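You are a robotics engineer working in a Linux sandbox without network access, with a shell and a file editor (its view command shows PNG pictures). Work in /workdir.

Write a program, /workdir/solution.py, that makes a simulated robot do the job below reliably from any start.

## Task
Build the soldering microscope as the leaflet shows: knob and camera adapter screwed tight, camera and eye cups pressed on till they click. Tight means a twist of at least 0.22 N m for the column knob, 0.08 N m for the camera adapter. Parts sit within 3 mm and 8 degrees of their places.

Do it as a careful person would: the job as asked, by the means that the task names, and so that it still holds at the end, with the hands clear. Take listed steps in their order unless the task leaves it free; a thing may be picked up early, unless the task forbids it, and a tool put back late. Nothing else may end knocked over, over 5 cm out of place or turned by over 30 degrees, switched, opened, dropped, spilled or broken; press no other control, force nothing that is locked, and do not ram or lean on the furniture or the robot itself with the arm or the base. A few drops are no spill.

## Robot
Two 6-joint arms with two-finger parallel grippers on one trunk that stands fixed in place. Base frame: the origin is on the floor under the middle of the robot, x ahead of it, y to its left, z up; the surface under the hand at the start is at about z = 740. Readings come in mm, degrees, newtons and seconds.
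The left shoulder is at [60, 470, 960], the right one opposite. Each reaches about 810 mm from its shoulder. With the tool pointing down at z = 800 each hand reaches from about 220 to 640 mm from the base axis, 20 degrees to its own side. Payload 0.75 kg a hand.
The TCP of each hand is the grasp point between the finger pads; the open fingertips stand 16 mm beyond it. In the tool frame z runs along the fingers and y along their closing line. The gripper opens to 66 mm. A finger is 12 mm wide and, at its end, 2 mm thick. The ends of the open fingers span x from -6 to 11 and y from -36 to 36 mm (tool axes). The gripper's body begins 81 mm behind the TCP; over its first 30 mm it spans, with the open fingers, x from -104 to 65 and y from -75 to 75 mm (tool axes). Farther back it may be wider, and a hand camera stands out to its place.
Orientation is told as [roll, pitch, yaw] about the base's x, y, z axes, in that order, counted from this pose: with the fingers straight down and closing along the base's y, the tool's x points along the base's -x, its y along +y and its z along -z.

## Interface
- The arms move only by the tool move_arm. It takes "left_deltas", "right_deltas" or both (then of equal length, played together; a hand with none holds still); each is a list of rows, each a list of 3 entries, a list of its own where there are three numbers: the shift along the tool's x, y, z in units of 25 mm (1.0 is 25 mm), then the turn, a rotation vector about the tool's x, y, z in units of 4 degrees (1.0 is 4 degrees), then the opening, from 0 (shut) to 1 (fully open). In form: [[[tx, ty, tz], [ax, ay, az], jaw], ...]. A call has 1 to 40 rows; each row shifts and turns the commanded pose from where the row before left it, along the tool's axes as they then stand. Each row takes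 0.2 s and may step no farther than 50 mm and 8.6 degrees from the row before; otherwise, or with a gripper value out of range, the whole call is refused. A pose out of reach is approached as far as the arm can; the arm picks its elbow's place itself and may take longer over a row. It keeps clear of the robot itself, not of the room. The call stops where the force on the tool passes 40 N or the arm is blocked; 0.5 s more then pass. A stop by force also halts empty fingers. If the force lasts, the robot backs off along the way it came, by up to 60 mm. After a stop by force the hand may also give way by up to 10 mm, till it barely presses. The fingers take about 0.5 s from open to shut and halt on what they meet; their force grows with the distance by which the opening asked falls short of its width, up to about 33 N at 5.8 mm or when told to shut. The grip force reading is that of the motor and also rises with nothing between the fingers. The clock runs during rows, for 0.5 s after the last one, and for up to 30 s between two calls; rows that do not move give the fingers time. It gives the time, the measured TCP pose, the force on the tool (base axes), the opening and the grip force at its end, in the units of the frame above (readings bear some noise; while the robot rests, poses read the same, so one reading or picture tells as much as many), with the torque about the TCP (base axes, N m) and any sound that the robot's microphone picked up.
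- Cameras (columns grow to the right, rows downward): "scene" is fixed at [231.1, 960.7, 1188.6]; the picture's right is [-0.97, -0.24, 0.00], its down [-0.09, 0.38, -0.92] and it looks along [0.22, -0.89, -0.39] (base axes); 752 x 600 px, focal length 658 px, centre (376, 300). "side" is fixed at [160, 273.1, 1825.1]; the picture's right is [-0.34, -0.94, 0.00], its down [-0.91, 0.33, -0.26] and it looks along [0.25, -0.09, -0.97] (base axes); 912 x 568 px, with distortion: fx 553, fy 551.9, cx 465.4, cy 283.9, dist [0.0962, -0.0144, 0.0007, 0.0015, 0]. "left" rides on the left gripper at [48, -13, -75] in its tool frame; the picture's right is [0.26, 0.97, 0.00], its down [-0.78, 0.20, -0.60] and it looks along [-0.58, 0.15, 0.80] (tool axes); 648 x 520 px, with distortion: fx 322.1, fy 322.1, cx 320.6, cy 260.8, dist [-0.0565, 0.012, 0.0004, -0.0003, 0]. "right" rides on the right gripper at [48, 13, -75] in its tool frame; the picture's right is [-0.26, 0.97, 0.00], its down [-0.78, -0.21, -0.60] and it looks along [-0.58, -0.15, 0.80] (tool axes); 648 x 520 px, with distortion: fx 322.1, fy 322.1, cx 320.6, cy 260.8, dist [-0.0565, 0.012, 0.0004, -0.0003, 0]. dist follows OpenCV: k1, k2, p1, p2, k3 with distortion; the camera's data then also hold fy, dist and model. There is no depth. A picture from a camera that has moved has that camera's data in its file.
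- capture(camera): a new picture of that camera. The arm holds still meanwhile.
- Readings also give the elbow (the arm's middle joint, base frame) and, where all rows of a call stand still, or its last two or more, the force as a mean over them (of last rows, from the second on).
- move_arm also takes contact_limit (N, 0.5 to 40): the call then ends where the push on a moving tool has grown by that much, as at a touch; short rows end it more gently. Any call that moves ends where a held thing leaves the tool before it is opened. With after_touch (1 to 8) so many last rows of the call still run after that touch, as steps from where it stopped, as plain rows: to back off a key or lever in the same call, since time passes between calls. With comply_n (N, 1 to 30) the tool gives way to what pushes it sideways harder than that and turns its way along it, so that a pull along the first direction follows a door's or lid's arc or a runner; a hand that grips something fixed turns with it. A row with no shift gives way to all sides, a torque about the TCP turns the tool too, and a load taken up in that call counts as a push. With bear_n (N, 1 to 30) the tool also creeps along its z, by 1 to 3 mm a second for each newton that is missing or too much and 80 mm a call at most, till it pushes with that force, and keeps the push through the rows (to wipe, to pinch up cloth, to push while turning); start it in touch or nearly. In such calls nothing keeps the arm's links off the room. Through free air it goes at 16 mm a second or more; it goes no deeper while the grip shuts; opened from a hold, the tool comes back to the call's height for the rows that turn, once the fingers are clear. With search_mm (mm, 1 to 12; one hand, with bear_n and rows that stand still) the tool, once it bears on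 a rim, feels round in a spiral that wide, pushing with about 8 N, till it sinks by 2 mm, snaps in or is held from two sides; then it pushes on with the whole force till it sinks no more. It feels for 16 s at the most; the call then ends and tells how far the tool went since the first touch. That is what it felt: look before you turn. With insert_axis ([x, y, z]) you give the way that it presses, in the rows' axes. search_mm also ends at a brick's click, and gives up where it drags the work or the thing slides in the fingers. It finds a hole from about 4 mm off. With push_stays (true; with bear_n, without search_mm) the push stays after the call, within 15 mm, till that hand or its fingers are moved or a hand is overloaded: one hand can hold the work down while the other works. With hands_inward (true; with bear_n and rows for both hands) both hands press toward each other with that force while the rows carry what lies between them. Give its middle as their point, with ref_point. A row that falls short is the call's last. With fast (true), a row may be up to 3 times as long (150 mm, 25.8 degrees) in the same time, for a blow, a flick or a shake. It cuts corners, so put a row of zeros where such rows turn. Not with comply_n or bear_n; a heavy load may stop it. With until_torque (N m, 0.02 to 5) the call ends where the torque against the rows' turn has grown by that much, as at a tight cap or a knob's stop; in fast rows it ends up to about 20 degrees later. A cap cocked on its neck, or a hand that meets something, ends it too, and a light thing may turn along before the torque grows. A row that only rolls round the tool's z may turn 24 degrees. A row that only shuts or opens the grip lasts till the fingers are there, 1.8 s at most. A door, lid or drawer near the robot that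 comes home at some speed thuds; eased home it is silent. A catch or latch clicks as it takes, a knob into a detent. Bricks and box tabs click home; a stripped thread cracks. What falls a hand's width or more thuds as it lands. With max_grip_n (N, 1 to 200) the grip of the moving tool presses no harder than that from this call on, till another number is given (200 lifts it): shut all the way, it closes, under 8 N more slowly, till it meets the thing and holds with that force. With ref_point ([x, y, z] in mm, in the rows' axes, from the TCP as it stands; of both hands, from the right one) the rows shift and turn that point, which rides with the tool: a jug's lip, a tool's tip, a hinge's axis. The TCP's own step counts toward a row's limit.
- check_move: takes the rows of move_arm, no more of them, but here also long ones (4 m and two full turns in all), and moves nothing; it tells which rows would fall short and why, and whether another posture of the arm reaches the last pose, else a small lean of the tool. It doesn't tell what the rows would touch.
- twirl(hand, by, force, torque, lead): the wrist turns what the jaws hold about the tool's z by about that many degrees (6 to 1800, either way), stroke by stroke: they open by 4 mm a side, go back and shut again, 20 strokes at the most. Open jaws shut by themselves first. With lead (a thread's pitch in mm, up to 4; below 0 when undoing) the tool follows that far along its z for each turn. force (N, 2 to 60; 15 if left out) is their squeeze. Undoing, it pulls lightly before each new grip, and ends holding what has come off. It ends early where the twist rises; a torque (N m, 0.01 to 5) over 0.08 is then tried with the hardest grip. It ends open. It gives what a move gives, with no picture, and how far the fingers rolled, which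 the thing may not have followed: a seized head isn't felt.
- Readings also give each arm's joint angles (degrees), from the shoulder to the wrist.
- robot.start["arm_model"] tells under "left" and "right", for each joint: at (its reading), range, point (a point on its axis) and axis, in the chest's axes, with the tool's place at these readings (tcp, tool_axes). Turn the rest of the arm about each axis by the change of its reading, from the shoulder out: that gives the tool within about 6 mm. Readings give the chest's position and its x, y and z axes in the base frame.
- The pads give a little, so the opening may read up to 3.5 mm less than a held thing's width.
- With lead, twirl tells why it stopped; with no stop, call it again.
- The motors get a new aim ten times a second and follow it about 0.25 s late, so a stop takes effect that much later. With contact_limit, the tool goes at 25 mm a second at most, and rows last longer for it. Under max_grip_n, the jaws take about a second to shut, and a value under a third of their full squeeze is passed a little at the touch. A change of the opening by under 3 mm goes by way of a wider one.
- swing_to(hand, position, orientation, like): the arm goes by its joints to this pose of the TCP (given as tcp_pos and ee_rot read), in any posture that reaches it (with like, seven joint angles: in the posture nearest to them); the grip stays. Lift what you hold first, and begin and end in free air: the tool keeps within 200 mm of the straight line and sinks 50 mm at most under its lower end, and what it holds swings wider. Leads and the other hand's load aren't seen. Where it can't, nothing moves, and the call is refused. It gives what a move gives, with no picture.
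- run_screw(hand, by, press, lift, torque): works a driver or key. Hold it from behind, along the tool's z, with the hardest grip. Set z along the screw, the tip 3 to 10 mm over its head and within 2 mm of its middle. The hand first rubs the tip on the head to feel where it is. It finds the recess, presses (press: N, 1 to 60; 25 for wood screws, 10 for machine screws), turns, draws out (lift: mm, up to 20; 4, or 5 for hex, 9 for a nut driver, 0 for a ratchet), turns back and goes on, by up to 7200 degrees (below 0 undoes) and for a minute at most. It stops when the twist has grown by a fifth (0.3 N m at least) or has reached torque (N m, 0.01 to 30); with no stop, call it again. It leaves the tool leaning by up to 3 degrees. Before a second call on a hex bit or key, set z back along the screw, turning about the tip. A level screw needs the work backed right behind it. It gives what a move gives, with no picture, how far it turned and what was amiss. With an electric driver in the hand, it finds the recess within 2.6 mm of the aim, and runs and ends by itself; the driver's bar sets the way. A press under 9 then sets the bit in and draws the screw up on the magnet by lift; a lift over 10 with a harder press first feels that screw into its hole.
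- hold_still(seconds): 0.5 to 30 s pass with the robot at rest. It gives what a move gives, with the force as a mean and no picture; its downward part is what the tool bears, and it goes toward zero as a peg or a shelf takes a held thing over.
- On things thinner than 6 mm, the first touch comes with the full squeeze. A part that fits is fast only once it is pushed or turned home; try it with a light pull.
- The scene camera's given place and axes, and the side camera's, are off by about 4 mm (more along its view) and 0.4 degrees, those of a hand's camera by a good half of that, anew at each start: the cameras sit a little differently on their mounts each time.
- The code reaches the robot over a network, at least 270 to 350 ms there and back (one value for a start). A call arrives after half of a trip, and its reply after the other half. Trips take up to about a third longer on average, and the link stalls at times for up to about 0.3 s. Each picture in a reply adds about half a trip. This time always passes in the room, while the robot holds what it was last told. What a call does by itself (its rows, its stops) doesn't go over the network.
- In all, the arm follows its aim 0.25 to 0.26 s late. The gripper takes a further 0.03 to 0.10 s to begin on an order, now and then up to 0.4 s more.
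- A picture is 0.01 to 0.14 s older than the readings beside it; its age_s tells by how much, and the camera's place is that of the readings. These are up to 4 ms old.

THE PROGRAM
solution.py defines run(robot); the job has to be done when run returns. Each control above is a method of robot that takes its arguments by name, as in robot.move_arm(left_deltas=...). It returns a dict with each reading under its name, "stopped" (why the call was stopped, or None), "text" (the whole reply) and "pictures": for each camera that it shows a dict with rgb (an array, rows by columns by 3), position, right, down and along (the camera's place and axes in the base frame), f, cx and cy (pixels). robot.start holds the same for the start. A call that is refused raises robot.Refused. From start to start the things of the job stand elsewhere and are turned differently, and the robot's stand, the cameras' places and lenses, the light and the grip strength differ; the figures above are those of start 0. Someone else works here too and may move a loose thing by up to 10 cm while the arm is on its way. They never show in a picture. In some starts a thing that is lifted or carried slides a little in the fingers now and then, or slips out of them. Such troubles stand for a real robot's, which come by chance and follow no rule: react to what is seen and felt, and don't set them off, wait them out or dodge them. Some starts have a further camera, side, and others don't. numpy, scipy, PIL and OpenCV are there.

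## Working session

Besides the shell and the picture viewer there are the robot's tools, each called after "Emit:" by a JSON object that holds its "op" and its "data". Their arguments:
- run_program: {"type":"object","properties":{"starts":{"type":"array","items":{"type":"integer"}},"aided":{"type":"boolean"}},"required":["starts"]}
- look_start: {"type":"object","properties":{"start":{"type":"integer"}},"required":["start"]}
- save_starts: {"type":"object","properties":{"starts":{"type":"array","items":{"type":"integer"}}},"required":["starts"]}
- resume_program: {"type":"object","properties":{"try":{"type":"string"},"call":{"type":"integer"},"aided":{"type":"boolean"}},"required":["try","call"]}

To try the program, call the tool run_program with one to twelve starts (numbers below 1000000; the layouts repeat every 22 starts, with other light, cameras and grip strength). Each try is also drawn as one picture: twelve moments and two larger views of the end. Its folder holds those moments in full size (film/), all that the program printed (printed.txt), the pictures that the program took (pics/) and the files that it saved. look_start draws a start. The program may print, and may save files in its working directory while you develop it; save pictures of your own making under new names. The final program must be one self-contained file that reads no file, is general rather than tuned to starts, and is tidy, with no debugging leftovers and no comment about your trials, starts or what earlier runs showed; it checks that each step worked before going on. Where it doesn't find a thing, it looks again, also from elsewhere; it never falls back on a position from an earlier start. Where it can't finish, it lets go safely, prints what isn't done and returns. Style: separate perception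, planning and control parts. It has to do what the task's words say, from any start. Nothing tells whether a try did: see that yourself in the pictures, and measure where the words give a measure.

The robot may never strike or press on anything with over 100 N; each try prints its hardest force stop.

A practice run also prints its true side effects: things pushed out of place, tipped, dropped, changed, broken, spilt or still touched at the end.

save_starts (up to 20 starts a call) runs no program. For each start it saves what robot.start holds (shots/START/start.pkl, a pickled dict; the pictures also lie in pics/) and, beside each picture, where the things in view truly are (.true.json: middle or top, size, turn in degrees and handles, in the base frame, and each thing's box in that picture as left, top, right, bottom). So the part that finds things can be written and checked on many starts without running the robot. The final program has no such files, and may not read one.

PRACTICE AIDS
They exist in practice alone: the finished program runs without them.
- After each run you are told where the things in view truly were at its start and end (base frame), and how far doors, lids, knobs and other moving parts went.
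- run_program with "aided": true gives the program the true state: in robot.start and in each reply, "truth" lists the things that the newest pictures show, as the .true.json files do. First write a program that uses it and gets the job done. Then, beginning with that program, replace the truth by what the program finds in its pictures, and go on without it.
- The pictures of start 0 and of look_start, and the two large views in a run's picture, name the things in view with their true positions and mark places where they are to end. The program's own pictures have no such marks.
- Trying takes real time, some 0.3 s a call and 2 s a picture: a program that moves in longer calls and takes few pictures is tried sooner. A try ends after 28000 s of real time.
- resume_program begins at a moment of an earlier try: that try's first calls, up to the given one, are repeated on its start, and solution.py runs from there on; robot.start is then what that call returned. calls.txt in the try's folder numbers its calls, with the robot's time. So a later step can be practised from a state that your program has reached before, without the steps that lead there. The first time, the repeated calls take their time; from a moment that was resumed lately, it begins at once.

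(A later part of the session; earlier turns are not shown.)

```bash
cd /workdir && cat src/i_handling.py src/j_fitting.py
```

```text
# ======================================================================================
# Control: taking hold of parts and putting them down
# ======================================================================================


class Handler:
    """Picks, carries and pushes parts; it knows each hand's latest move, and where a part went astray."""

    def __init__(self, shop):
        self.shop, self.world = shop, shop.world
        self.moves, self.astray = {}, None

    def lose(self, thing, why):
        self.astray, thing.pose, thing.is_caught = thing.middle, None, False
        return Setback(f"the {thing.kind.name} {why}")

    def is_empty(self, arm):
        return arm.opening < self.moves[arm.hand].width - 6

    def inspect(self, arm, thing, earlier=()):
        """Looks at a loose part and at those round it, and notes which are no longer there."""
        others = [t for t in self.world.loose() if t is not thing]
        others = sorted(others, key=lambda t: norm(t.middle - thing.middle))[:0 if earlier else 3]
        for loose in (thing, *others):
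            self.world.loosen(loose, 2.0 if loose is thing else 0.7)
        fit = self.shop.look(arm, [thing, *others], earlier=earlier)
        note("inspect", thing, fit, *[f"{t.kind.name} {fit.tally([t])}" for t in others])
        for loose in (thing, *others):
            if fit.misses(loose, fit.views[:1], 0.5 if loose is thing else 0.25) or (earlier and fit.tally([loose])[0] < 40):
                raise self.lose(loose, "is not where it was")
        return fit.views[0]

    def close_on(self, arm, move, look):
        """Brings the fingers round a part, with a look on the way, and shuts them; returns its pose in the tool frame."""
        thing, self.moves[arm.hand], arm.jaw = move.thing, move, move.opening / FULL_OPENING

        def tool(back):
            return shifted(thing.pose @ move.grip @ pose(-back * UP), -1.5 * (thing.kind is WASHER) * UP)

        self.shop.go(arm, [tool(back) for back in (45, 60, 80)])
        if norm(arm.tool[:3, 3] - tool(0)[:3, 3]) > 54:
            arm.glide(tool(45), 10.0)
        run_up = RunUp(arm, tool(0), -tool(0)[:3, 2], 30.0)
        run_up.to(tool(29))
        arm.learn(tool(29), 0.9)
        look()
        for _ in range(3):
            run_up.to(tool(0))
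            miss = twist_between(tool(0), arm.tool)[:3]
            note("in", miss, arm.stopped or "")
            if not 1.6 < norm(miss) < 7 or arm.stopped:
                break
            arm.learn(tool(0), 0.7)
        if norm(miss) > 3.5:
            raise Setback(f"the fingers do not get round the {thing.kind.name}")
        place = inverse(arm.tool) @ thing.pose
        arm.set_jaw(0, 5)
        note("shut", move.width, arm.opening)
        if not -4.5 < arm.opening - move.width < 2.5:
            raise Setback(f"the fingers have not closed on the {thing.kind.name}")
        return shifted(place, [0, -apply(place, move.grip[:3, 3])[1], 0])

    def pick(self, move):
        """Takes a part up; returns the arm, or None if the part lies otherwise than was thought."""
        thing, planned, tool = move.thing, move.thing.pose, move.thing.pose @ move.grip
        arm = self.shop.take_arm(move.hand)
        arm.jaw = move.opening / FULL_OPENING
        sight, side = (tool @ arm.calibration.mount)[:3, 2], tool[:3, 1]
        slant = sight * [0.7, 0.7, 1] + side * math.copysign(0.6, side @ (thing.middle - shoulder(arm.hand))) - 0.2 * UP
        near = arm.calibration.joints(tool @ pose(-30 * UP))
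        self.shop.face(arm, thing.middle, np.add((150, 200, 280), thing.kind.radius), slant, near)
        far = self.inspect(arm, thing)
        if thing.kind.difference(planned, thing.pose) > 6:
            return None
        arm.hold = Hold(thing, self.close_on(arm, move, lambda: self.inspect(arm, thing, [far])), move.contact)
        arm.glide(shifted(arm.tool, move.lift))
        self.look(arm)
        note("held", thing, FIT, twist_between(arm.hold.rest, arm.hold.place))
        return arm

    def look(self, arm, helper=None, shaken=False):
        """Looks at a held part and makes sure that it is still there; tells whether it shows where it is thought to be."""
        fit = self.shop.look(arm, (), helper, shaken=shaken)
        if self.is_empty(arm):
            raise Slip(f"the {arm.held.kind.name} has slipped from the fingers")
        return not fit.misses(arm.held)

    def let_go(self, arm):
        arm.relax()
        arm.hold = None
        arm.set_jaw(self.moves[arm.hand].opening if arm.hand in self.moves else arm.opening, 4)
        arm.glide(arm.tool @ pose(-38 * UP), 10.0)

    def set_down(self, arm, goal):
        thing = arm.held

        def tool(rise):
            return shifted(goal, rise * UP) @ inverse(arm.hold.place)

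        self.shop.go(arm, [tool(rise) for rise in (30, 50, 80)])
        self.look(arm)
        arm.glide(tool(-1.0), 7.0)
        for _ in range(2):
            if thing.pose[2, 3] > goal[2, 3] + 1.5:
                arm.glide(tool(-2.0), 3.0)
        note("down", twist_between(tool(0), arm.tool), arm.force)
        self.let_go(arm)
        thing.pose = shifted(goal, (thing.pose - goal)[:3, 3] * [1, 1, 0])
        self.inspect(arm, thing)

    def steady(self, arm, thing, choices):
        """A hand takes hold of a seated part, clear of the first set of solids that allows it; tells whether it could."""
        move = next(filter(None, (self.shop.planner(thing, solids).in_place([arm.hand]) for solids in choices)), None)
        if move is not None:
            note("steady", move.width, (thing.pose @ move.grip)[:3, 2], move.grip[:3, 3])
            self.close_on(arm, move, lambda: self.shop.look(arm, [thing]))
        return move is not None

    def straighten(self, step):
        """Turns a seated part that has swung aside back to its place, with the tips of shut fingers."""
        thing, move = step.thing, self.shop.planner(step.thing).poke(step.swing(self.world))
        if move is None:
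            raise Setback(f"the {thing.kind.name} cannot be set straight")
        arm = self.shop.take_arm(move.hand)
        self.moves[arm.hand], arm.jaw = move, 0.0

        def tool(back):
            straight = turned_about(thing.pose, apply(thing.pose, step.mouth), rot_z(step.swing(self.world)))
            return shifted(straight @ move.grip, back * move.lift)

        def swung():
            return (thing.pose @ move.grip - tool(0))[:3, 3] @ move.lift

        self.shop.go(arm, [tool(swung() + back) for back in (22, 35)])
        helper = arm.partner if self.shop.face_assembly(arm.partner) else None
        run_up, aim = RunUp(arm, tool(0), move.lift), 0.0
        run_up.to(tool(swung() + 7))
        arm.learn(tool(swung() + 7), 0.8)
        for attempt in range(4):
            self.shop.look(arm, [thing], helper, shaken=True)
            note("poke", thing, FIT, step.swing(self.world), swung(), twist_between(tool(0), arm.tool)[:3], arm.force, yaws())
            if swung() < 0.6:
                break
            aim = max(aim - 0.7 * swung() * (attempt > 0), -4.0)
            run_up.to(tool(aim))
        arm.glide(tool(swung() + 25), 8.0)
# ======================================================================================
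# Control: fitting a part to its mate
# ======================================================================================


class Mating:
    """A part on its way to the pose `goal` at its seat; its places are those of its mouth, in a frame at the mate's entrance."""

    def __init__(self, world, step, goal):
        self.world, self.step, self.thing = world, step, step.thing
        self.mouth = inverse(goal) @ step.goal(world) @ pose(step.mouth)
        self.dip, self.guided = (7.5, 3.0) if step.travel > 40 else (min(5.0, step.travel + 1), min(1.8, 0.55 * step.travel))

    @property
    def gate(self):
        return self.step.goal(self.world) @ pose(self.step.mouth + self.step.travel * UP)

    @property
    def axis(self):
        return self.gate[:3, 2]

    @property
    def state(self):
        return inverse(self.gate) @ self.thing.pose @ self.mouth

    @property
    def aside(self):
        return norm(self.state[:2, 3])

    @property
    def depth(self):
        return -self.state[2, 3]

    @property
    def height(self):
        """How far the part is from its seat."""
        return self.step.travel - self.depth

    @property
    def is_home(self):
        """Whether the part sits in its place; one that swings on its seat is set straight later."""
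        turn = vec_of(self.state[:3, :3]) * [1, 1, self.step.kind not in SWINGING]
        return abs(self.height) < np.clip(0.4 * self.step.travel, 1.8, 2.6) and self.aside < 3 and norm(turn) < 6

    def has_entered(self, margin=0.0):
        """Whether the mate guides the part, or else the part is so well over it that it may be let go."""
        if self.step.drop > self.step.travel:
            return (self.aside < 0.6 + margin and self.depth > -3.5) or (self.aside < 1.6 and self.depth > 0.6)
        return self.aside < 2.5 + 0.3 * self.depth and self.depth > self.guided + margin

    def place(self, height, aside=(0, 0), turn=None):
        """The part's pose with its mouth at some height over the entrance."""
        return self.gate @ pose((*aside, height), turn) @ inverse(self.mouth)


class Strokes:
    """Turns a part on its thread by arcs about the thread's axis, with a new grip for each."""

    def __init__(self, arm, mating, opening, depth):
        self.arm, self.mating, self.opening, self.depth = arm, mating, opening, depth
        self.grip, self.turned = inverse(arm.hold.place), 0.0
        self.first, self.last = 0, 0

    def tool(self, turn):
        sunk = min(self.depth + self.turned / 360 * self.mating.step.pitch + 0.4, self.mating.step.travel)
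        return self.mating.place(-sunk, turn=rot_z(turn)) @ self.grip

    @property
    def at(self):
        return yaw_of(inverse(self.mating.gate) @ self.arm.tool @ inverse(self.grip) @ self.mating.mouth)

    def limit(self, space, way, most):
        """How far the hand can go round one way, in reach and with room."""
        turn, before = 0, self.arm.q
        while abs(turn) < most:
            tool = self.tool(turn + way)
            q, low = space.reach(tool), shifted(tool, -self.mating.step.travel * self.mating.axis)
            if q is None or np.abs(q - before).max() > 26 or awkwardness(q) > 2.8 or room_of(space.field, low[None], self.opening)[0] < LEAST_ROOM:
                break
            turn, before = turn + way, q
        return turn

    def find_range(self, space):
        self.last = self.limit(space, -5, 90)
        self.first = self.limit(space, 5, 115 + self.last)
        return self.first - self.last

    def sweep(self, share):
        """The room that the arm takes on a share of its range."""
        tools = [self.tool(turn) for turn in np.linspace(self.first * share, self.last * share, 6)]
        return [arm_solid(self.arm.hand, self.arm.calibration.rough_joints(tool), tool, self.opening) for tool in tools]

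    def arc(self, end, pace):
        """Postures on the way to a turn, at most `pace` degrees apart, and closer where the wrist swings fast."""
        turns = np.linspace(self.at, end, 25)
        postures = self.arm.calibration.rough_joints(np.array([self.tool(turn) for turn in turns]))
        length = np.r_[0, np.cumsum(np.fmax(np.abs(np.diff(turns)) / pace, np.abs(np.diff(postures, axis=0)).max(1) / 13) + 1e-9)]
        return self.arm.postures_along([self.tool(turn) for turn in np.interp(eased(length[-1]) * length[-1], length, turns)])

    def turn(self, press=0.0, pace=6.0, **options):
        """Grips the part and turns it on."""
        arm, start = self.arm, self.at
        arm.jaw = 0.0
        arm.push(self.arc(self.last, pace), -press * self.mating.axis, wait=1, **options)
        self.turned += start - self.at

    def go_back(self):
        arm, goal = self.arm, self.tool(self.first)
        arm.jaw = self.opening / FULL_OPENING
        arm.follow(self.arc(self.first, 7.0), wait=1)
        for _ in range(2):
            if norm(twist_between(goal, arm.tool)[:3]) > 3.5:
                note("  back", twist_between(goal, arm.tool)[:3], arm.stopped or "")
                arm.learn(goal, 0.5)
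                RunUp(arm, goal, self.mating.axis).to(goal)


class Fitting(Mating):
    """One hand brings the part that it holds home, while the other watches or holds the work."""

    def __init__(self, handler, arm, step, goal):
        super().__init__(handler.world, step, goal)
        self.handler, self.shop, self.arm = handler, handler.shop, arm
        self.helper, self.run_up, self.name, self.is_resumed = None, None, step.kind.name, step.thing.is_caught
        arm.sounds.clear()

    def tool(self, height, aside=(0, 0)):
        return self.place(height, aside) @ inverse(self.arm.hold.place)

    @property
    def pauses(self):
        """A part that clamps others is at first left half a turn short of tight, so that they can be set straight."""
        return bool(self.step.clamps) and not self.is_resumed

    @property
    def has_clicked(self):
        return self.arm.sounds[-1:] in (["snap"], ["click"])

    def look(self, shaken=False):
        return self.handler.look(self.arm, self.helper, shaken)

    def hover(self):
        """Brings the part's mouth close over its mate, and the other hand's camera beside it."""
        self.shop.go(self.arm, [self.tool(height) for height in (30, 45)])
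        self.look()
        tell(self, "above", FIT)
        self.helper = self.shop.watch(self.arm, self.gate[:3, 3] + 8 * self.axis)
        self.run_up = RunUp(self.arm, self.tool(0), self.axis)
        for height, gain in ((15, 0.9), (4, 0.7)):
            self.run_up.to(self.tool(height))
            self.arm.learn(self.tool(height), gain)
            if not self.look():
                raise Setback(f"the {self.name} has shifted in the fingers")
            tell(self, "hover", FIT)

    def enter(self):
        """Dips the part's mouth at its mate till it goes in."""
        step, random = self.step, np.random.default_rng(0)
        for attempt in range(14):
            aside = random.normal(size=2) * 0.06 * attempt * (step.drop < step.travel)
            self.run_up.to(self.tool(-self.dip, aside))
            tell(self, "try", aside)
            if self.has_entered(0.4) or attempt % 3 == 1:
                self.look(shaken=True)
                tell(self, "look", FIT)
                if self.has_entered(0.04 * attempt * (step.drop > step.travel)):
                    return
            self.arm.learn(self.tool(0, aside), 0.6, self.axis)
        raise Setback(f"the {self.name} does not go in")

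    def slide_home(self):
        """Lowers the part along its mate in short moves, backing off where it sticks; tells whether it stayed on it."""
        arm, step, sticks = self.arm, self.step, 0
        while self.height > 4 and sticks < 3:
            depth = min(self.depth + 20, step.travel - 1)
            arm.press(self.tool(-depth), step=6.0)
            tell(self, "slid")
            if self.depth < depth - 5 or self.aside > 4:
                sticks += 1
                arm.press(self.tool(2 - self.depth, self.state[:2, 3] / 2))
                self.look(shaken=True)
                tell(self, "stuck", FIT)
                if self.depth < 6 or self.aside > 8:
                    return False
            elif depth == step.travel - 1:
                break
        for again in range(2 * (sticks < 3)):
            if self.height > step.drop + 0.3 or (self.is_resumed and not again):
                arm.press(self.tool(-step.travel - 1.5), -3 * self.axis)
                tell(self, "pressed")
        return True

    def insert(self):
        for _ in range(3):
            self.enter()
            if self.slide_home():
                return True
            self.arm.glide(shifted(self.arm.tool, max(self.depth + 8, 0) * self.axis), 6.0)
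        raise Setback(f"the {self.name} sticks")

    def touch(self):
        """Centres the part over a mate that may hold it from the first touch on, and sets it on lightly."""
        for _ in range(4):
            self.run_up.to(self.tool(4))
            tell(self, "hop")
            miss = self.aside
            self.arm.learn(self.tool(4), 0.6)
            if miss < 0.6:
                break
        self.look()
        tell(self, "look", FIT)
        self.run_up.to(self.tool(-1.5))
        tell(self, "touch")
        self.look(shaken=True)
        tell(self, "look", FIT, yaws())

    def snap(self):
        """Presses the part on, harder each time, till it clicks; tells whether it did, or is fully on all the same."""
        arm, self.thing.is_caught = self.arm, True
        for force in (0, 4, 7, 10, 13):
            if self.has_clicked:
                return True
            arm.press(self.tool(-self.step.travel), -force * self.axis)
            tell(self, "press", force)
            if not self.has_clicked:
                self.look(shaken=True)
                tell(self, "look", FIT, yaws())
            if self.aside > 4:
                self.thing.is_caught = False
                raise Setback(f"the {self.name} has slid off its seat")
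        return self.has_clicked or self.height < 1.5

    def make_room(self, strokes):
        """Finds the range for the strokes, and returns the force with which they have to press.

        A bearer that would turn along is held by the other hand or else pressed on its seat.
        """
        arm, bearer = self.arm, self.step.bearer(self.world)
        if bearer.seated:
            strokes.find_range(self.shop.space(arm, alone=True))
            if self.handler.steady(arm.partner, bearer, map(strokes.sweep, (1.0, 0.7, 0.4, 0.0))):
                if strokes.find_range(self.shop.space(arm)) >= 25:
                    return 0.0
                self.handler.let_go(arm.partner)
        self.shop.park(arm.partner)
        if strokes.find_range(self.shop.space(arm)) < 20:
            raise Setback(f"there is no room to turn the {self.name}")
        return 14.0 * bearer.seated

    def screw(self):
        """Turns the part down its thread, till its twist stops stroke after stroke or it is time to pause; tells whether it got there."""
        arm, step, self.helper, self.thing.is_caught = self.arm, self.step, None, True
        strokes, stops = Strokes(arm, self, self.handler.moves[arm.hand].opening, max(self.depth, 0) * self.is_resumed), []
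        press = self.make_room(strokes)
        most = 360 * step.travel / step.pitch + (strokes.last - strokes.first - 180 if self.pauses else 1080)
        note("range", strokes.first, strokes.last, press, self.depth)
        if not self.is_resumed:
            strokes.turn(max(press, 2.0))
        tell(self, "turn")
        while sum(stops[-6:]) < 4 and strokes.turned < most:
            strokes.go_back()
            strokes.turn(press, 3.0 if any(stops[-1:]) else 6.0, until_torque=step.twist + 0.08)
            tell(self, "turn", strokes.turned, arm.opening, arm.torque * 100, yaws(arm))
            if self.handler.is_empty(arm):
                return False
            stops.append("torque" in (arm.stopped or ""))
        return self.pauses or sum(stops[-6:]) == 4

    def seek(self, views):
        """Finds where about its mate some views show the part; tells whether they do."""
        step, tilts = self.step, [np.eye(3)] + [rot_vec(rot_z(turn) @ (10, 0, 0)) for turn in (0, 90, 180, 270)]
        places = [self.place(height, turn=tilt) for height in np.linspace(-step.travel, 0, 3) for tilt in tilts]
        if not step.kind.is_round:
            places += [self.place(-step.travel, turn=rot_z(side * turn)) for side in (1, -1) for turn in (7, 15, 26, 40)]
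        return best_place(self.thing, places, spread(2.5, 4.0), views, self.world) > 0.5

    def confirm(self, is_fast):
        """Looks at the part that was let go, if need be from elsewhere too, and makes sure that it sits in its place.

        A part that was felt or heard to lock counts as fitted, unless it is seen to stand high.
        """
        arm, step, thing, views = self.arm, self.step, self.thing, []
        for turn in (None, 40, -40):
            thing.pose = self.place(-step.travel)
            thing.allow(spread(1.5, 2.0))
            if turn is not None:
                sight = rot_z(turn) @ unit((thing.middle - shoulder(arm.hand)) * [1, 1, 0]) - 0.6 * UP
                self.shop.face(arm, thing.middle, np.add((130, 180, 250), thing.kind.radius), sight)
            fit = self.shop.look(arm, [thing], None if views else self.helper, views, shaken=True)
            views = fit.views
            tell(self, "left", FIT, yaws())
            if fit.support(thing) > 0.6 and self.is_home:
                return
        is_seen = self.seek(views)
        tell(self, "found", is_seen)
        if step.locks and is_fast and not (is_seen and self.height > 3):
            thing.pose = self.place(-step.travel)
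        elif not is_seen:
            raise self.handler.lose(thing, "is not in its place")
        elif not self.is_home:
            slides_on = self.depth > self.guided and (step.travel > 40 or (step.travel > 7 and not self.is_resumed))
            thing.is_caught = self.aside < 3 and (self.depth > -1 if step.locks else slides_on)
            raise Setback(f"the {self.name} does not sit right")

    def bring_home(self):
        """Puts the part on its mate, unless it is there, and makes it fast; tells whether that seems done."""
        if not self.is_resumed:
            self.hover()
        if not self.step.locks:
            return self.slide_home() if self.is_resumed else self.insert()
        if not self.is_resumed:
            self.touch()
        return self.snap() if self.step.clicks else self.screw()

    def run(self):
        try:
            is_fast = self.bring_home()
        except Slip:
            if self.aside > 10 or self.depth < -8:
                raise
            is_fast = self.has_clicked
        for arm in (self.arm, self.arm.partner):
            if arm.jaw == 0 or arm.hold is not None:
                self.handler.let_go(arm)
        is_fast = is_fast and not (self.step.clicks and self.arm.sounds[-1:] == ["pop"])
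        self.confirm(is_fast)
        self.thing.is_caught = self.step.locks
        if self.step.locks and not is_fast:
            raise Setback(f"the {self.name} is not fast")
        if not self.pauses:
            self.thing.seat_on(self.step.bearer(self.world), self.place(-self.step.travel))
```

```bash
cd /workdir && cat src/h_scene.py; cat dev/endm.py; cat dev/ya.py; python3 dev/endm.py dev/end032.txt
```

```text
# ======================================================================================
# Control: taking the arms round the room, and looking
# ======================================================================================


class Workshop:
    """The two arms and what they know of the table."""

    def __init__(self, robot):
        self.robot, self.world = robot, World()
        self.arms = {hand: Arm(robot, hand) for hand in HANDS}
        for hand, arm in self.arms.items():
            arm.partner = self.arms[OTHER[hand]]

    def space(self, arm, alone=False):
        """The room as an arm meets it now, or would without the other."""
        load = None if arm.held is None else apply(arm.hold.place, arm.held.kind.skin)
        field = self.world.field([arm.held], [] if alone else [arm.partner.solid])
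        return Space(arm.calibration, field, max(arm.opening, arm.jaw * FULL_OPENING), load)

    def try_to_go(self, arm, postures, space=None):
        """Takes an arm to the first of some joint postures to which it has a free route; tells whether it had."""
        space = space or self.space(arm)
        routes = (space.route(arm.q, q) for q in itertools.islice((q for q in postures if q is not None), 4))
        route = next(filter(None, routes), None)
        if route is not None:
            arm.travel(*route)
            if arm.stopped:
                raise Setback(f"the {arm.hand} arm was stopped on its way: {arm.stopped}")
        return route is not None

    def go(self, arm, tools):
        """Takes the tool to the first of some poses that leaves it room, or else to the roomiest."""
        space = self.space(arm)
        postures = [q for q in map(arm.calibration.joints, tools) if q is not None]
        if not self.try_to_go(arm, sorted(postures, key=lambda q: -min(space.gap(q), 17.0)), space):
            raise Setback(f"the {arm.hand} arm finds no free way")

    def face(self, arm, point, distances, direction, near=None, unhidden=True):
        """Points a hand's camera at a point; tells whether that could be done."""
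        space = self.space(arm)
        obstacles = Solid.union([self.world.obstacles([arm.held, arm.partner.held]), arm.partner.solid]) if unhidden else None
        return self.try_to_go(arm, space.lookouts(point, distances, direction, arm.q if near is None else near, obstacles), space)

    def park(self, arm):
        """Takes an arm out of the way, if it has a free route."""
        return np.abs(arm.q - PARKED).max() < 6 or self.try_to_go(arm, [PARKED])

    def take_arm(self, hand):
        """The arm of that side, with the other one out of its way."""
        arm = self.arms[hand]
        if not (self.park(arm.partner) or (self.park(arm) and self.park(arm.partner))):
            raise Setback(f"the {arm.partner.hand} arm finds no way out")
        return arm

    def shot(self, arm):
        """A picture from a hand's camera, with what both arms hide in it."""
        view, other = arm.picture(), arm.partner
        camera = inverse(arm.tool @ arm.calibration.mount)
        view.blockers = finger_blockers(camera @ arm.tool, arm.opening) + finger_blockers(camera @ other.tool, other.opening)
        view.blockers += other.solid.subset(np.s_[2:]).placed(camera).bounding_planes()
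        return arm, view, arm.q

    def look(self, arm, things=(), helper=None, earlier=(), shaken=False):
        """Takes pictures, and fits the hands' cameras, what the first holds, the assembly and the given things to them."""
        seated = sorted(self.world.seated(), key=lambda t: t.solid.distance(arm.tool[None, :3, 3], 999)[0])
        shots = [self.shot(a) for a in (arm, helper) if a is not None]
        near = [thing for top in [*things, *seated[:4]] for thing in top.stack if thing is not self.world.stand]
        return self.interpret(shots, list(dict.fromkeys(near)), earlier, shaken)

    def interpret(self, shots, things=(), earlier=(), shaken=False):
        """Fits cameras and things to new shots and earlier views, and learns from that where the arms truly are."""
        world, (holder, first, posture), marks = self.world, shots[0], [self.world.mat, self.world.stand, *things]
        world.steady(shaken)
        changes = [arm.calibration.place(view, q) for arm, view, q in shots]
        views, hold = [view for _, view, _ in shots] + list(earlier), holder.hold
        before = {mover: mover.pose for mover in [world.stand, *world.seated(), *things, *views]}

        def run_fit():
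            for mover, where in before.items():
                mover.pose = where
            if hold is not None:
                hold.ready(first.pose @ inverse(holder.calibration.mount))
            return Fit(views, marks + [holder.held] * (hold is not None), world, holder.held).run()

        fit = run_fit()
        for thing in world.seated():
            if has_swung(thing, fit):
                before.update({rider: rider.pose for rider in world.seated() if thing in rider.stack})
                world.steady(shaken)
                fit = run_fit()
        if hold is not None:
            if hold.has_slipped(fit, holder.calibration.mount):
                fit = run_fit()
            hold.take_in(fit, holder.calibration.mount)
        placed = False
        for (arm, view, _), change in reversed(list(zip(shots, changes))):
            found, expected = fit.tally(marks, [view])
            placed = found > max(25, 0.5 * expected) or (placed and fit.support(holder.held, views[1:]) > 0.5)
            if placed:
                arm.calibration.learn(change, twist_between(before[view], view.pose), view.cov, fit.cov_of(view))
                view.cov = fit.cov_of(view)
            else:
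                view.pose = before[view]
        keep_what_shows(fit, [thing for thing in (world.stand, *world.parts) if thing in before], before)
        if hold is not None:
            holder.held.pose = holder.calibration.tool(posture) @ hold.place
        return fit

    def watch(self, holder, point):
        """Brings the other hand's camera to where it sees a point from aside of the holder's line of sight."""
        helper, across = holder.partner, unit(holder.tool[:3, 1] * [1, 1, 0])
        natural = unit((point - shoulder(helper.hand)) * [1, 1, 0])
        direction = unit(across * np.sign(across @ natural) + natural) - 0.4 * UP
        return helper if self.face(helper, point, (150, 190, 250, 320), direction) else None

    def locate_stand(self):
        """Finds the mat with the stand on it; its pose then anchors everything else."""
        pictures = {name: picture for name, picture in self.robot.start["pictures"].items() if name not in HANDS}
        for _ in range(3):
            views = [View(picture) for picture in pictures.values()]
            where = find_mat(views)
            if where is not None:
                both = Thing(MAT_WITH_STAND, where, spread((8, 8, 0), (0, 0, 1.5)))
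                Fit(views, [both], self.world).run()
                self.world.mat.pose = self.world.stand.pose = both.pose
                return
            pictures = {name: self.robot.capture(camera=name)["pictures"][name] for name in pictures}
        raise Setback("the mat is not in sight")

    def sweep(self, arm, spots, turn=0.0):
        """Shots from above of some points of the bench, each from its distance and from a side of its own."""
        shots = []
        for index, (point, distance) in enumerate(spots):
            direction = unit(point - shoulder(arm.hand)) * [0.5, 0.5, 0] + rot_z(140 * index + turn) @ [0.25, 0, -1]
            if self.face(arm, point, (distance, distance + 70), direction, unhidden=False):
                shots.append(self.shot(arm))
        return shots

    def survey(self, turn=0.0):
        """Looks over the whole table with both hands; returns the views."""
        views = []
        for hand in HANDS:
            arm, side = self.take_arm(hand), SIDE[hand]
            spots = [((0, 40 * side), 360), ((-50, 0), 330)]
            for row, y in enumerate((80, 200, 320, 450)):
                spots += [((x, y * side), 265 + x / 8) for x in (-140, 20, 180)[::1 - 2 * (row % 2)]]
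            shots = self.sweep(arm, [(apply(self.world.mat.pose, (*spot, 15)), distance) for spot, distance in spots], turn)
            if not arm.calibration.is_mounted:
                arm.calibration.mount = fit_mount(hand, [(view, arm.opening) for _, view, _ in shots[::3]])
                arm.calibration.is_mounted = True
                for _, view, _ in shots:
                    view.blockers = finger_blockers(inverse(arm.calibration.mount), arm.opening)
            views += [self.interpret([shot]).views[0] for shot in shots]
        return views

    def take_stock(self):
        """Finds all that is on the table, with the arms kept well above it meanwhile."""
        world = self.world
        self.locate_stand()
        behind = apply(world.stand.pose, (COLUMN_X + 90, 0, 0))[0]
        world.clutter = [Solid.of(box((190, 1300), (-1200, 1200), (TABLE_Z, TABLE_Z + 85), WOOD)
                                  + box((behind, 1300), (-1200, 1200), (TABLE_Z, TABLE_Z + 280), WOOD))]
        world.map_fixtures()
        views = self.survey()
        world.clutter = []
        finder = Finder(views, world)
        finder.find_leaflet()
        finder.find_cloths()
        for thing, guess in finder.find(world.parts).items():
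            if guess.lift:
                world.clutter.append(Solid.of(tube(16, -guess.lift, -0.5, WOOD, at=thing.pose[:3, 3])))
        world.map_fixtures()

    def face_assembly(self, arm):
        """Points a hand's camera at the assembly from its side of the front; tells whether that could be done."""
        arm.jaw, point = 1.0, apply(self.world.stand.pose, (30, 0, 150))
        return self.face(arm, point, (290, 340, 400), (0.8, -0.45 * SIDE[arm.hand], -0.4), unhidden=False)

    def review(self):
        """Looks at the assembly with both hands."""
        arms = [arm for arm in self.arms.values() if self.face_assembly(arm)]
        if not arms:
            raise Setback("no hand gets a view of the microscope")
        return self.interpret([self.shot(arm) for arm in arms], self.world.seated(), shaken=True)

    def planner(self, thing, further=()):
        return Planner(self.world, {hand: arm.calibration for hand, arm in self.arms.items()}, thing, further=further)

    def search(self, point, attempt):
        """Looks for the parts that have gone astray, round a point or else all over the table; each attempt from other sides."""
        world, turn = self.world, 50.0 * attempt + 70 * (point is None)
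        for arm in self.arms.values():
            arm.jaw = 1.0
        if point is None:
            views = self.survey(turn)
        else:
            arm = self.take_arm(min(HANDS, key=lambda hand: norm(point - shoulder(hand))))
            spots = [(np.r_[point[:2], TABLE_Z + 20] + rot_z(turn + angle) @ (55, 0, 0), 270) for angle in (0, 90, 180, 270)]
            views = [self.interpret([shot]).views[0] for shot in self.sweep(arm, spots, turn)]
        if views:
            for thing in world.loose():
                world.loosen(thing)
                nearest = sorted(views, key=lambda view: norm(view.eye - thing.middle))[:4]
                where, fit = thing.pose, Fit(nearest, [thing], world).run(rough=False)
                if fit.support(thing) < 0.6:
                    thing.pose = None if fit.misses(thing) else where
            Finder(views, world).find([t for t in world.parts if t.pose is None], max(0.66 - 0.04 * attempt, 0.5))
import sys,numpy as np
names='plate clip clip lamp lamp ring lens sleeve focus washer zoom head eye eye knob adapter'.split()
N=dict(plate=(0,0,767),clip=(23.1,34,775),lamp=(0.2,65.8,800),ring=(37.9,0,871),lens=(0,0,874),sleeve=(98,0,894),focus=(41,0,927),washer=(98,0,951),zoom=(0,0,930),head=(-7.2,0,993),eye=(-33.0,33,1020.3),knob=(98,0,965),adapter=(12,0,1012))
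for l in open(sys.argv[1]):
    s,*r=l.split(); P=np.array([x.split(',') for x in r],float); y0=P[0,1]
    Q=np.array([np.array(N[n])*[1,np.sign(p[1]-y0) or 1,1] for n,p in zip(names,P)])
    k=[0,1,2,3,4,7,14]; a,b=Q[k,:2]-Q[k,:2].mean(0),P[k,:2]-P[k,:2].mean(0)
    t=np.arctan2((a[:,0]*b[:,1]-a[:,1]*b[:,0]).sum(),(a*b).sum()); R=np.array([[np.cos(t),-np.sin(t)],[np.sin(t),np.cos(t)]])
    D=np.c_[(P[:,:2]-P[k,:2].mean(0))@R-(Q[:,:2]-Q[k,:2].mean(0)),P[:,2]-Q[:,2]]; d=np.linalg.norm(D,axis=1)
    print(s,'stand %.1f'%np.degrees(t),'worst %.1f %-7s'%(d.max(),names[d.argmax()]),' '.join('%s(%.1f %.1f)'%(names[i],*D[i,:2]) for i in (6,8,10,11,12,13,15)),'yaw r/f/h',P[[5,8,11],3]+90)
from c import *
# ya.py RUN : yaws of ring light / focus arm / head against the stand through a clean run, from its pictures
d='/workdir/runs/'+sys.argv[1]; os.makedirs('/tmp/ya',exist_ok=True); os.chdir('/tmp/ya')
calls=[int(l.split()[0]) for l in open(d+'/calls.txt') if 'capture' in l]
fs=sorted(glob.glob(d+'/pics/*.png'),key=lambda p:int(p.split('/')[-1].split('_')[0])); fs=[f for f in fs if not f.split('/')[-1].startswith('000_')]
pl=[t for t in truth(int(sys.argv[1].split('start')[1])) if 'washer' in t['name']][0]['centre']
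w=World(); w.mat.pose=w.stand.pose=pose((pl[0]+132,pl[1]+261.5,TABLE_Z))
cal={h:Calibration(h) for h in HANDS}
g=lambda k:[t for t in w.parts if t.kind is k][0]
ring,foc,zoom,head=map(g,(RING_LIGHT,FOCUS_ARM,ZOOM,HEAD))
seats={ring:pose((0,0,119.4)),foc:pose((0,0,165.4)),zoom:pose((0,0,151.2)),head:pose((0,0,221.0))}
out=[]
for n,f in zip(calls,fs):
    h=f.split('_')[-1][:-4]
    if h not in HANDS or 100<n<330: continue
    v=View({**json.load(open(f[:-3]+'json')),'rgb':cv2.imread(f)[...,::-1]})
    q=joints_for(h,v.pose@inverse(nominal_mount(h)))
    if np.isnan(q).any(): continue
    v.blockers=finger_blockers(inverse(nominal_mount(h)),50)
    ch=cal[h].place(v,q); b=v.pose; prior=v.cov; marks=[w.mat,w.stand]; w.stand.cov=None; w.stand.pose=w.mat.pose
    for t in seats: t.pose=None
    fit=Fit([v],marks,w).run(); a,e=fit.tally(marks)
    if a<max(40,0.35*e): continue
    cal[h].learn(ch,twist_between(b,v.pose),prior,fit.cov_of(v)); v.cov=fit.cov_of(v)*4
    if n<330 or fit.tally([w.stand])[0]<50: continue
    ts=[ring,foc]
    for t in ts: t.pose=w.stand.pose@seats[t]@turned_about(pose(),t.kind.mouth,rot_z(0.5)); t.allow(spread(0.3,(0.2,0.2,2.0)))
    w.stand.cov=spread((1,1,0),(0,0,0.4))
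    fit=Fit([v],marks+ts,w).run(rough=False); s=''
    for t in ts:
        a,e=fit.tally([t]); sd=math.sqrt(fit.cov_of(t)[5,5])
        r=inverse(w.stand.pose)@t.pose
        ok=a>55 and a>0.42*e
        out.append((n,t is foc,-r[1,3]/1.71,a/max(e,1),sd,h)) if ok else 0
pickle.dump(out,open(f'/tmp/ya/{sys.argv[1]}.pk','wb'))
print(sys.argv[1],' '.join(f'{n}{h[0]}:{y:.1f}' for n,f,y,s,sd,h in out if f))
110 stand -0.2 worst 3.9 eye     lens(-0.1 -0.1) focus(-0.1 -1.0) zoom(0.9 -1.1) head(1.1 -2.1) eye(-0.1 -3.2) eye(2.0 -3.2) adapter(0.9 -1.1) yaw r/f/h [0. 1. 2.]
111 stand -0.1 worst 5.5 eye     lens(-0.1 -0.3) focus(-0.1 -1.3) zoom(0.9 -3.3) head(1.1 -3.3) eye(2.0 -4.4) eye(-1.1 -5.4) adapter(0.9 -2.3) yaw r/f/h [0. 2. 2.]
112 stand -0.2 worst 2.9 eye     lens(0.1 -1.6) focus(0.1 -0.4) zoom(0.1 -1.6) head(0.3 -1.6) eye(-1.0 -2.7) eye(1.2 -2.7) adapter(1.1 -1.5) yaw r/f/h [0. 1. 2.]
113 stand 0.1 worst 1.4 head    lens(0.7 1.1) focus(0.7 -0.0) zoom(0.7 1.1) head(0.9 1.1) eye(0.7 0.1) eye(0.6 0.1) adapter(0.7 1.0) yaw r/f/h [-1. -1.  1.]
117 stand -0.1 worst 2.3 eye     lens(0.1 -0.2) focus(0.1 -0.1) zoom(1.1 -1.2) head(0.3 -1.2) eye(0.0 -2.2) eye(1.1 -1.2) adapter(1.1 -1.2) yaw r/f/h [0. 1. 1.]
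118 stand 0.1 worst 4.3 eye     lens(0.1 -1.8) focus(0.1 -1.9) zoom(1.1 -2.8) head(1.3 -2.8) eye(-0.9 -3.8) eye(2.0 -3.8) adapter(1.1 -1.8) yaw r/f/h [1. 1. 3.]
119 stand -0.1 worst 3.4 eye     lens(0.1 -0.3) focus(0.1 -1.3) zoom(1.1 -2.3) head(0.3 -2.3) eye(1.1 -2.4) eye(0.1 -3.4) adapter(1.1 -1.3) yaw r/f/h [0. 1. 2.]
122 stand -0.3 worst 3.2 eye     lens(0.4 0.4) focus(0.4 0.6) zoom(0.4 0.4) head(0.6 1.4) eye(-0.5 2.2) eye(2.2 2.2) adapter(0.4 0.5) yaw r/f/h [ 0. -1. -2.]
123 stand -0.3 worst 1.4 lens    lens(-0.2 -1.3) focus(-0.2 -0.1) zoom(-0.2 -0.3) head(0.0 -0.4) eye(0.6 -0.5) eye(-0.0 -0.5) adapter(0.8 -0.3) yaw r/f/h [1. 0. 0.]
126 stand -0.1 worst 3.4 eye     lens(0.1 0.8) focus(0.1 -0.1) zoom(1.1 0.8) head(0.3 1.8) eye(2.0 2.8) eye(-0.9 1.8) adapter(1.1 0.8) yaw r/f/h [-1. -1. -2.]
130 stand -0.3 worst 1.9 lens    lens(-0.2 1.8) focus(-0.2 0.0) zoom(0.8 -0.1) head(0.0 -0.2) eye(-0.1 0.7) eye(0.7 0.7) adapter(0.8 -0.1) yaw r/f/h [-1. -1. -1.]
131 stand -0.2 worst 2.2 eye     lens(0.1 -0.7) focus(0.1 -0.5) zoom(1.1 -1.7) head(1.3 -1.7) eye(-0.0 -1.8) eye(1.2 -1.8) adapter(1.1 -1.7) yaw r/f/h [0. 0. 0.]
```

```bash
cd /workdir && mkdir -p /tmp/ya && (for s in 118 119 110 122; do OMP_NUM_THREADS=1 python3 dev/ya.py 032_start$s; done > /tmp/ya/a.txt 2>&1 &) ; cd /workdir && (for s in 126 112 131 113; do OMP_NUM_THREADS=1 python3 dev/ya.py 032_start$s; done > /tmp/ya/b.txt 2>&1 &) ; sed -n 1,400p /workdir/src/b_models.py | sed -n '190,323p'
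```

```text
    fingers = ((-25, 31), (-reach, reach), (-98, -30)), ((-14, 17), (10 - reach, reach - 10), (-30, 18))
    hand_ = [box(*spans, BLACK) for spans in fingers + BODY_BOXES]
    links = [tube(LINK_RADIUS, -LINK_RADIUS, norm(b - a) + past, BLACK, at=a, turn=swing(UP, b - a))
             for a, b, past in ((shoulder(hand), elbow, LINK_RADIUS), (elbow, wrist, LINK_RADIUS), (wrist, apply(tool, -140 * UP), 0))]
    return Solid.union([Solid.of(sum(hand_, [])).placed(tool), Solid.of(sum(links, []))])


def nominal_mount(hand):
    """Pose of a hand's camera in the tool frame, by design."""
    s = SIDE[hand]
    u, _, vt = np.linalg.svd(np.array([[0.256 * s, 0.9667, 0], [-0.7757, 0.2053 * s, -0.5968],
                                       [-0.5769, 0.153 * s, 0.8024]]).T)
    return pose((47.7, -12.7 * s, -75.0), u @ vt)


def spread(shift, turn):
    """Covariance of a twist from the standard deviations of its shifts and turns."""
    return np.diag(np.r_[np.broadcast_to(shift, 3), np.broadcast_to(turn, 3)] ** 2.0 + 1e-8)


def moved_cov(cov, frame, point):
    """The covariance of a twist in a frame, as that of a twist about a point in base axes."""
    change = np.kron(np.eye(2), frame[:3, :3])
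    change[:3, 3:] = np.radians(np.cross(frame[:3, :3].T, point - frame[:3, 3])).T
    return change @ cov @ change.T


def ground_height(x, y):
    """Height of the bench, the mat, the stand's base or its stage at places in the mat's frame."""
    on_mat, on_stage = (x > MAT_X[0]) & (x < MAT_X[1]) & (np.abs(y) < MAT_Y), (np.abs(x) < 28) & (np.abs(y) < 50)
    return np.where((x > BASE_X[0]) & (x < BASE_X[1]) & (np.abs(y) < BASE_Y), BASE_TOP + 4.5 * on_stage, MAT_TOP * on_mat)


class Thing:
    """A thing in the room; cov is that of a twist about its middle, None if its pose is certain."""

    def __init__(self, kind, where=None, cov=None):
        self.kind, self.pose, self.cov = kind, where, cov
        self.bearer, self.seat, self.riders = None, None, []
        self.shunned, self.is_caught = [], False

    @property
    def seated(self):
        return self.bearer is not None

    @property
    def stack(self):
        """The thing and all that bears it."""
        return [self] + (self.bearer.stack if self.seated else [])

    @property
    def solid(self):
        return self.kind.solid.placed(self.pose)

    @property
    def middle(self):
        return apply(self.pose, self.kind.middle)

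    def move_to(self, where):
        for rider in self.riders:
            rider.move_to(where @ inverse(self.pose) @ rider.pose)
        self.pose = where

    def nudge(self, twist):
        self.move_to(shifted(turned_about(self.pose, self.middle, rot_vec(twist[3:])), twist[:3]))

    def allow(self, cov):
        """Lets the pose be fitted, with the covariance of a twist about the mouth."""
        self.cov = moved_cov(cov, self.pose @ pose(self.kind.mouth), self.middle)

    def swung(self, turn):
        """The thing's pose after a turn about its mouth."""
        return self.pose @ turned_about(pose(), self.kind.mouth, rot_z(turn))

    def seat_on(self, bearer, goal):
        self.bearer, self.seat = bearer, inverse(bearer.pose) @ goal @ pose(self.kind.mouth)
        bearer.riders.append(self)

    def settle(self):
        """Brings a seated thing's pose back within the play of its seat, on which it is free to turn."""
        seat = self.bearer.pose @ self.seat
        state = inverse(seat) @ self.pose @ pose(self.kind.mouth)
        tilt = swing(UP, state[:3, 2])
        shift = np.r_[limited(state[:2, 3], 0.9), limited(state[2:3, 3], 1.2)]
        self.pose = seat @ pose(shift, rot_vec(limited(vec_of(tilt), 2.5)) @ tilt.T @ state[:3, :3]) @ pose(-self.kind.mouth)


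def is_level(thing, mat):
    """Whether a thing stands upright or upside down, all of it on one level."""
    x, y, _ = apply(inverse(mat) @ thing.pose, thing.kind.skin).T
    return abs(thing.pose[2, 2]) > 0.999 and np.ptp(ground_height(x, y)) == 0


class World:
    """What is known about the table and the things on it."""

    def __init__(self):
        self.mat, self.stand, self.leaflet = Thing(MAT), Thing(STAND), Thing(LEAFLET)
        self.parts = [Thing(kind) for kind in KIT]
        self.clutter, self.fixtures = [], None

    def things(self):
        return [t for t in [self.mat, self.stand, self.leaflet] + self.parts if t.pose is not None]

    def seated(self):
        return [t for t in self.parts if t.seated]

    def loose(self):
        return [t for t in self.parts if t.pose is not None and not t.seated and not t.is_caught]

    def solids(self, without=()):
        return [TABLE, TRUNK] + [t.solid for t in self.things() if t not in without]

    def obstacles(self, without=()):
        return Solid.union(self.solids(without) + self.clutter)

    def loosen(self, thing, shift=2.0):
        """Lets a loose thing's pose be fitted anew, as far as what it rests on allows."""
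        level = is_level(thing, self.mat.pose)
        thing.cov = spread((shift, shift, 0.3), (0.3, 0.3, 1.5 * shift)) if level else spread((shift, shift, 0.7 * shift), 1.5 * shift)

    def steady(self, shaken):
        """Lets the stand and the seated parts be fitted anew; after a touch they may have slid or turned."""
        self.stand.cov = spread((1, 1, 0), (0, 0, 0.5)) if shaken else None
        for thing in self.seated():
            thing.allow(spread(0.3, (0.2, 0.2, 2.0 if shaken else 0.4)))

    def map_fixtures(self):
        fixtures = self.obstacles([self.stand, *self.parts])
        self.fixtures = Field((130, -860, TABLE_Z - 8), (850, 760, TABLE_Z + 540), 4.0).plus(fixtures)

    def field(self, without=(), further=()):
        solids = [t.solid for t in [self.stand, *self.parts] if t.pose is not None and t not in without]
        return self.fixtures.plus(Solid.union(solids + list(further)))
```

```bash
cd /workdir && ls runs/032_start110/film runs/032_start110 | head -40; cat src/g_control.py
```

```text
runs/032_start110:
calls.txt
film
film.png
pics
printed.txt
solution.py

runs/032_start110/film:
00_0s.png
01_61s.png
02_119s.png
03_242s.png
04_384s.png
05_605s.png
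06_974s.png
07_1203s.png
08_1494s.png
09_1847s.png
10_2274s.png
11_2676s.png
# ======================================================================================
# Control: moving soft arms with friction to where they should be
# ======================================================================================

STILL = ([0.0, 0.0, 0.0], [0.0, 0.0, 0.0])
PLAY, PLAY_UNDER_LOAD = np.array([0.28, 0.22, 0.46, 0.16, 0.13, 0.33]), np.array([0, 0.72, 0, 0, 0, 0])
SAG = np.array([1.7, 0.7, 0.55, 0.32])
STIFFNESS = np.array([1.2, 3.0, 3.3, 0.5, 0.45, 0.17])


def eased(length):
    """Shares of a way of `length` full rows at which rows end, with a gentle start and stop."""
    steps = np.array([0.4, 0.8] + [1.0] * max(math.ceil(length - 2.4), 0) + [0.7, 0.35, 0.15])
    return np.cumsum(steps) / steps.sum()


class Arm:
    """One arm with its gripper and camera.

    A joint stays put while its command lies within its play of it, and trails the command by that much while
    it moves. `slack` is the command less the reading, apart from the arm's sag; each move is led by the play.
    """

    def __init__(self, robot, hand):
        self.robot, self.hand = robot, hand
        self.calibration = Calibration(hand)
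        self.slack, self.jaw = np.zeros(6), 1.0
        self.hold, self.partner, self.sounds = None, None, []
        self.read(robot.start)

    def settle_on(self, T):
        """Refines the coarse joint readings so that they give the finer reading of the tool's pose."""
        for _ in range(3):
            now, points, axes = chain(self.hand, self.q)
            change = np.c_[np.radians(np.cross(axes, now[:3, 3] - points)), 3 * axes]
            gap = twist_between(now, T) * [1, 1, 1, 3, 3, 3]
            self.q = self.q + np.linalg.solve(change @ change.T + 0.02 * np.eye(6), change @ gap)

    def read(self, reply):
        roll, pitch, yaw = reply[f"{self.hand}_ee_rot"]
        self.q = np.delete(np.array(reply[f"{self.hand}_joint angles"], float), 2)
        self.settle_on(pose(reply[f"{self.hand}_tcp_pos"], rot_z(yaw) @ rot_y(pitch) @ rot_x(roll) @ TOOL_DOWN))
        self.opening = float(reply[f"{self.hand}_opening"])
        self.force = np.array(reply[f"{self.hand}_wrist_force"], float)  # dev
        self.torque = np.array(reply[f"{self.hand}_wrist_torque"], float)  # dev
        self.stopped = reply.get("stopped")
        self.sounds += re.findall("snap|click|pop", " ".join(re.findall("heard.*", reply.get("text", "").lower())))
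        if self.hold is not None:
            self.held.pose = self.tool @ self.hold.place

    @property
    def held(self):
        return self.hold and self.hold.thing

    @property
    def tool(self):
        return self.calibration.tool(self.q)

    @property
    def solid(self):
        return arm_solid(self.hand, self.q, self.tool, self.opening)

    def picture(self):
        """A new view from the hand's camera, whose pose is still the motors' reading."""
        return View(self.robot.capture(camera=self.hand)["pictures"][self.hand])

    def play(self, q):
        """The joints' play in one posture or many; at the shoulder it grows with the load."""
        return PLAY + PLAY_UNDER_LOAD * np.abs(gravity_loads(self.hand, q)[..., :1])

    def aim(self, command):
        """The tool pose to ask for, so that the sagging joints get a command."""
        return forward(self.hand, command - np.r_[0, SAG * gravity_loads(self.hand, command), 0])

    def send(self, commands, rest=2, wait=0, **options):
        """Plays commanded joint postures as rows, with some rows at rest before and after."""
        rows, command = [STILL] * wait, self.q + self.slack
        before = self.aim(command)
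        for command in commands:
            after = self.aim(command)
            step = inverse(before) @ after
            turn = vec_of(step[:3, :3]).round(4)
            count = max(1, math.ceil(norm(step[:3, 3]) / 48), math.ceil(norm(turn) / 8.3))
            rows += [((rot_vec(-turn * k / count) @ step[:3, 3] / (25 * count)).tolist(), (turn / (4 * count)).tolist())
                     for k in range(count)]
            before = after
        rows = [[*row, self.jaw] for row in rows + [STILL] * rest]
        for first in range(0, len(rows), 40):
            reply, resting = self.robot.move_arm(**{f"{self.hand}_deltas": rows[first:first + 40]}, **options), self.partner.q
            self.read(reply)
            self.partner.read(reply)
            self.partner.slack = self.partner.slack + resting - self.partner.q
            if self.stopped:
                break
        self.slack = np.zeros(6) if self.stopped else command - self.q
        if self.held is not None and "left the tool" in (self.stopped or ""):
            raise Slip(f"the {self.held.kind.name} slipped from the fingers")

    def lead(self, postures):
        """For each posture in turn, the slack with which each joint gets there; a joint at rest is eased."""
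        slacks, before, slack = [], self.q, self.slack
        for q, play in zip(postures, self.play(postures)):
            moving = np.abs(q - before) > 0.004
            slack = np.where(moving, np.sign(q - before) * play, np.clip(slack, -0.6 * play, 0.6 * play))
            slacks.append(slack)
            before = np.where(moving, q, before)
        return np.array(slacks)

    def follow(self, postures, **options):
        """Moves through joint postures in free air."""
        start, slacks = self.q, self.lead(postures)
        self.send(postures + slacks, **options)
        if not self.stopped:
            play = self.play(postures[-1])
            way = np.sign(slacks[-1]) * (np.abs(slacks[-1]) > 0.9 * play)
            arrived = (way != 0) & (((self.q - start) * way > 0.04) | (np.abs(postures[-1] - start) > 4))
            self.slack = np.where(arrived, way * play, np.clip(self.slack, -play, play))

    def travel(self, postures, gaps):
        """Moves along a route, the slower the less room there is."""
        tools = forward(self.hand, postures)
        steps = np.array([twist_between(a, b) for a, b in zip(tools, tools[1:])])
        rows = np.max([np.linalg.norm(steps[:, :3], axis=1) / 36, np.linalg.norm(steps[:, 3:], axis=1) / 7,
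                       np.abs(np.diff(postures, axis=0)).max(1) / 8], 0)
        pace = np.clip(gaps[1:] / TRAVEL_GAP, 0.4, 1.0 if self.hold is None else 0.75)
        length = np.r_[0, np.cumsum(rows / pace + 1e-9)]
        places = eased(length[-1]) * length[-1]
        self.follow(np.array([np.interp(places, length, column) for column in postures.T]).T)

    def postures_along(self, poses):
        """Joint readings for true tool poses that lead on from where the tool is."""
        here = self.calibration.joints(self.tool)
        postures = [self.calibration.joints(T) for T in poses]
        if here is None or any(q is None for q in postures):
            raise Setback(f"the {self.hand} arm cannot reach that far")
        return np.array(postures) + (self.q - here if np.abs(self.q - here).max() < 1 else 0)

    def line(self, goal, step):
        """Tool poses on the straight way to a goal, at most `step` mm apart."""
        start = self.tool
        twist = twist_between(start, goal)
        length = max(norm(twist[:3]), 4 * norm(twist[3:])) / step
        shares = eased(length) if length > 2 else np.array([0.45, 0.85, 1.0])
        return [nudged(start, twist * share) for share in shares]

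    def glide(self, goal, step=14.0, **options):
        """Moves the tool straight to a pose through free air."""
        self.follow(self.postures_along(self.line(goal, step)), **options)

    def push(self, postures, force, **options):
        """Follows postures while in touch, with the joints wound up to exert a force at the TCP."""
        T, points, axes = chain(self.hand, self.q)
        windup = np.cross(axes, T[:3, 3] - points) @ force / 1000 / STIFFNESS
        shares = np.minimum(np.arange(1, len(postures) + 1) / min(len(postures), 3), 1)
        self.send(postures + self.lead(postures) + np.outer(shares, windup), **options)

    def press(self, goal, force=(0, 0, 0), step=3.0, **options):
        """Moves the tool straight toward a pose while in touch."""
        self.push(self.postures_along(self.line(goal, step)), force, **options)

    def learn(self, goal, gain, free=None):
        """Corrects the slack by how far the arm has missed a goal, or only the line through it along `free`."""
        miss = twist_between(self.tool, goal)
        if free is not None:
            miss = np.r_[miss[:3] - free * (miss[:3] @ free), 0, 0, 0]
        here, there = self.postures_along([self.tool, nudged(self.tool, miss)])
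        self.slack = self.slack - gain * (there - here)

    def relax(self):
        """Lets the command come back to where the arm is, so that it presses on nothing."""
        if np.abs(self.slack / self.play(self.q)).max() > 0.3:
            self.send([self.q + self.slack * share for share in (0.5, 0.15, 0.0)])

    def set_jaw(self, opening, rest=3, **options):
        self.jaw = float(np.clip(opening / FULL_OPENING, 0, 1))
        self.send([], rest=rest, **options)


class RunUp:
    """A repeatable way to bring an arm to poses along an axis.

    Each joint comes from the same side every time, and from far enough to take up its play.
    """

    PROFILE = np.array([(1, 1), (1, 1), (1, 1), (0.85, 0.55), (0.68, 0.15), (0.5, 0), (0.32, 0), (0.16, 0), (0.05, 0), (0, 0)])

    def __init__(self, arm, goal, axis, rise=15.0):
        low, high = arm.postures_along([goal, shifted(goal, rise * axis)])
        T, points, axes = chain(arm.hand, low)
        play, self.arm, self.way = arm.play(low), arm, high - low
        side = np.sign(self.way + 0.5 * play * np.clip(np.cross(axes, T[:3, 3] - points) @ axis / 100, -1, 1))
        travel = np.maximum(side * self.way, 0)
        self.lead = side * play
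        self.offsets = side * (self.PROFILE @ [travel, np.maximum(play - travel, 0)]) - self.lead
        self.offsets[:2] += 2 * self.lead

    def to(self, goal, **options):
        arm = self.arm
        end = arm.postures_along([goal])[0]
        back = float(np.clip((end + self.way - arm.q) @ self.way / (self.way @ self.way), 0, 1))
        lift = [arm.q + self.lead * lead + self.way * back * share for lead, share in ((0.6, 0.25), (1, 0.65))]
        arm.send(np.r_[lift, end + self.offsets], **options)
```

```bash
cd /workdir && python3 - <<'E'
import cv2,glob,numpy as np
ims=[]
for s in (110,117,118,130,131,111):
    fs=sorted(glob.glob(f'runs/032_start{s}/pics/*.png'),key=lambda p:int(p.split('/')[-1].split('_')[0]))
    im=cv2.imread(fs[-1]); print(fs[-1],im.shape, cv2.imread(sorted(glob.glob(f'runs/032_start{s}/film/*.png'))[-1]).shape)
    im=cv2.resize(im,(648,520)); cv2.putText(im,str(s),(10,30),0,1,(0,0,255),2); ims.append(im)
cv2.imwrite('/tmp/e.png',np.vstack([np.hstack(ims[:3]),np.hstack(ims[3:])]))
E
```

```text
runs/032_start110/pics/992_right.png (520, 648, 3) (400, 640, 3)
runs/032_start117/pics/860_right.png (520, 648, 3) (400, 640, 3)
runs/032_start118/pics/921_right.png (520, 648, 3) (400, 640, 3)
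runs/032_start130/pics/1028_right.png (520, 648, 3) (400, 640, 3)
runs/032_start131/pics/1098_right.png (520, 648, 3) (400, 640, 3)
runs/032_start111/pics/1071_right.png (520, 648, 3) (400, 640, 3)
```

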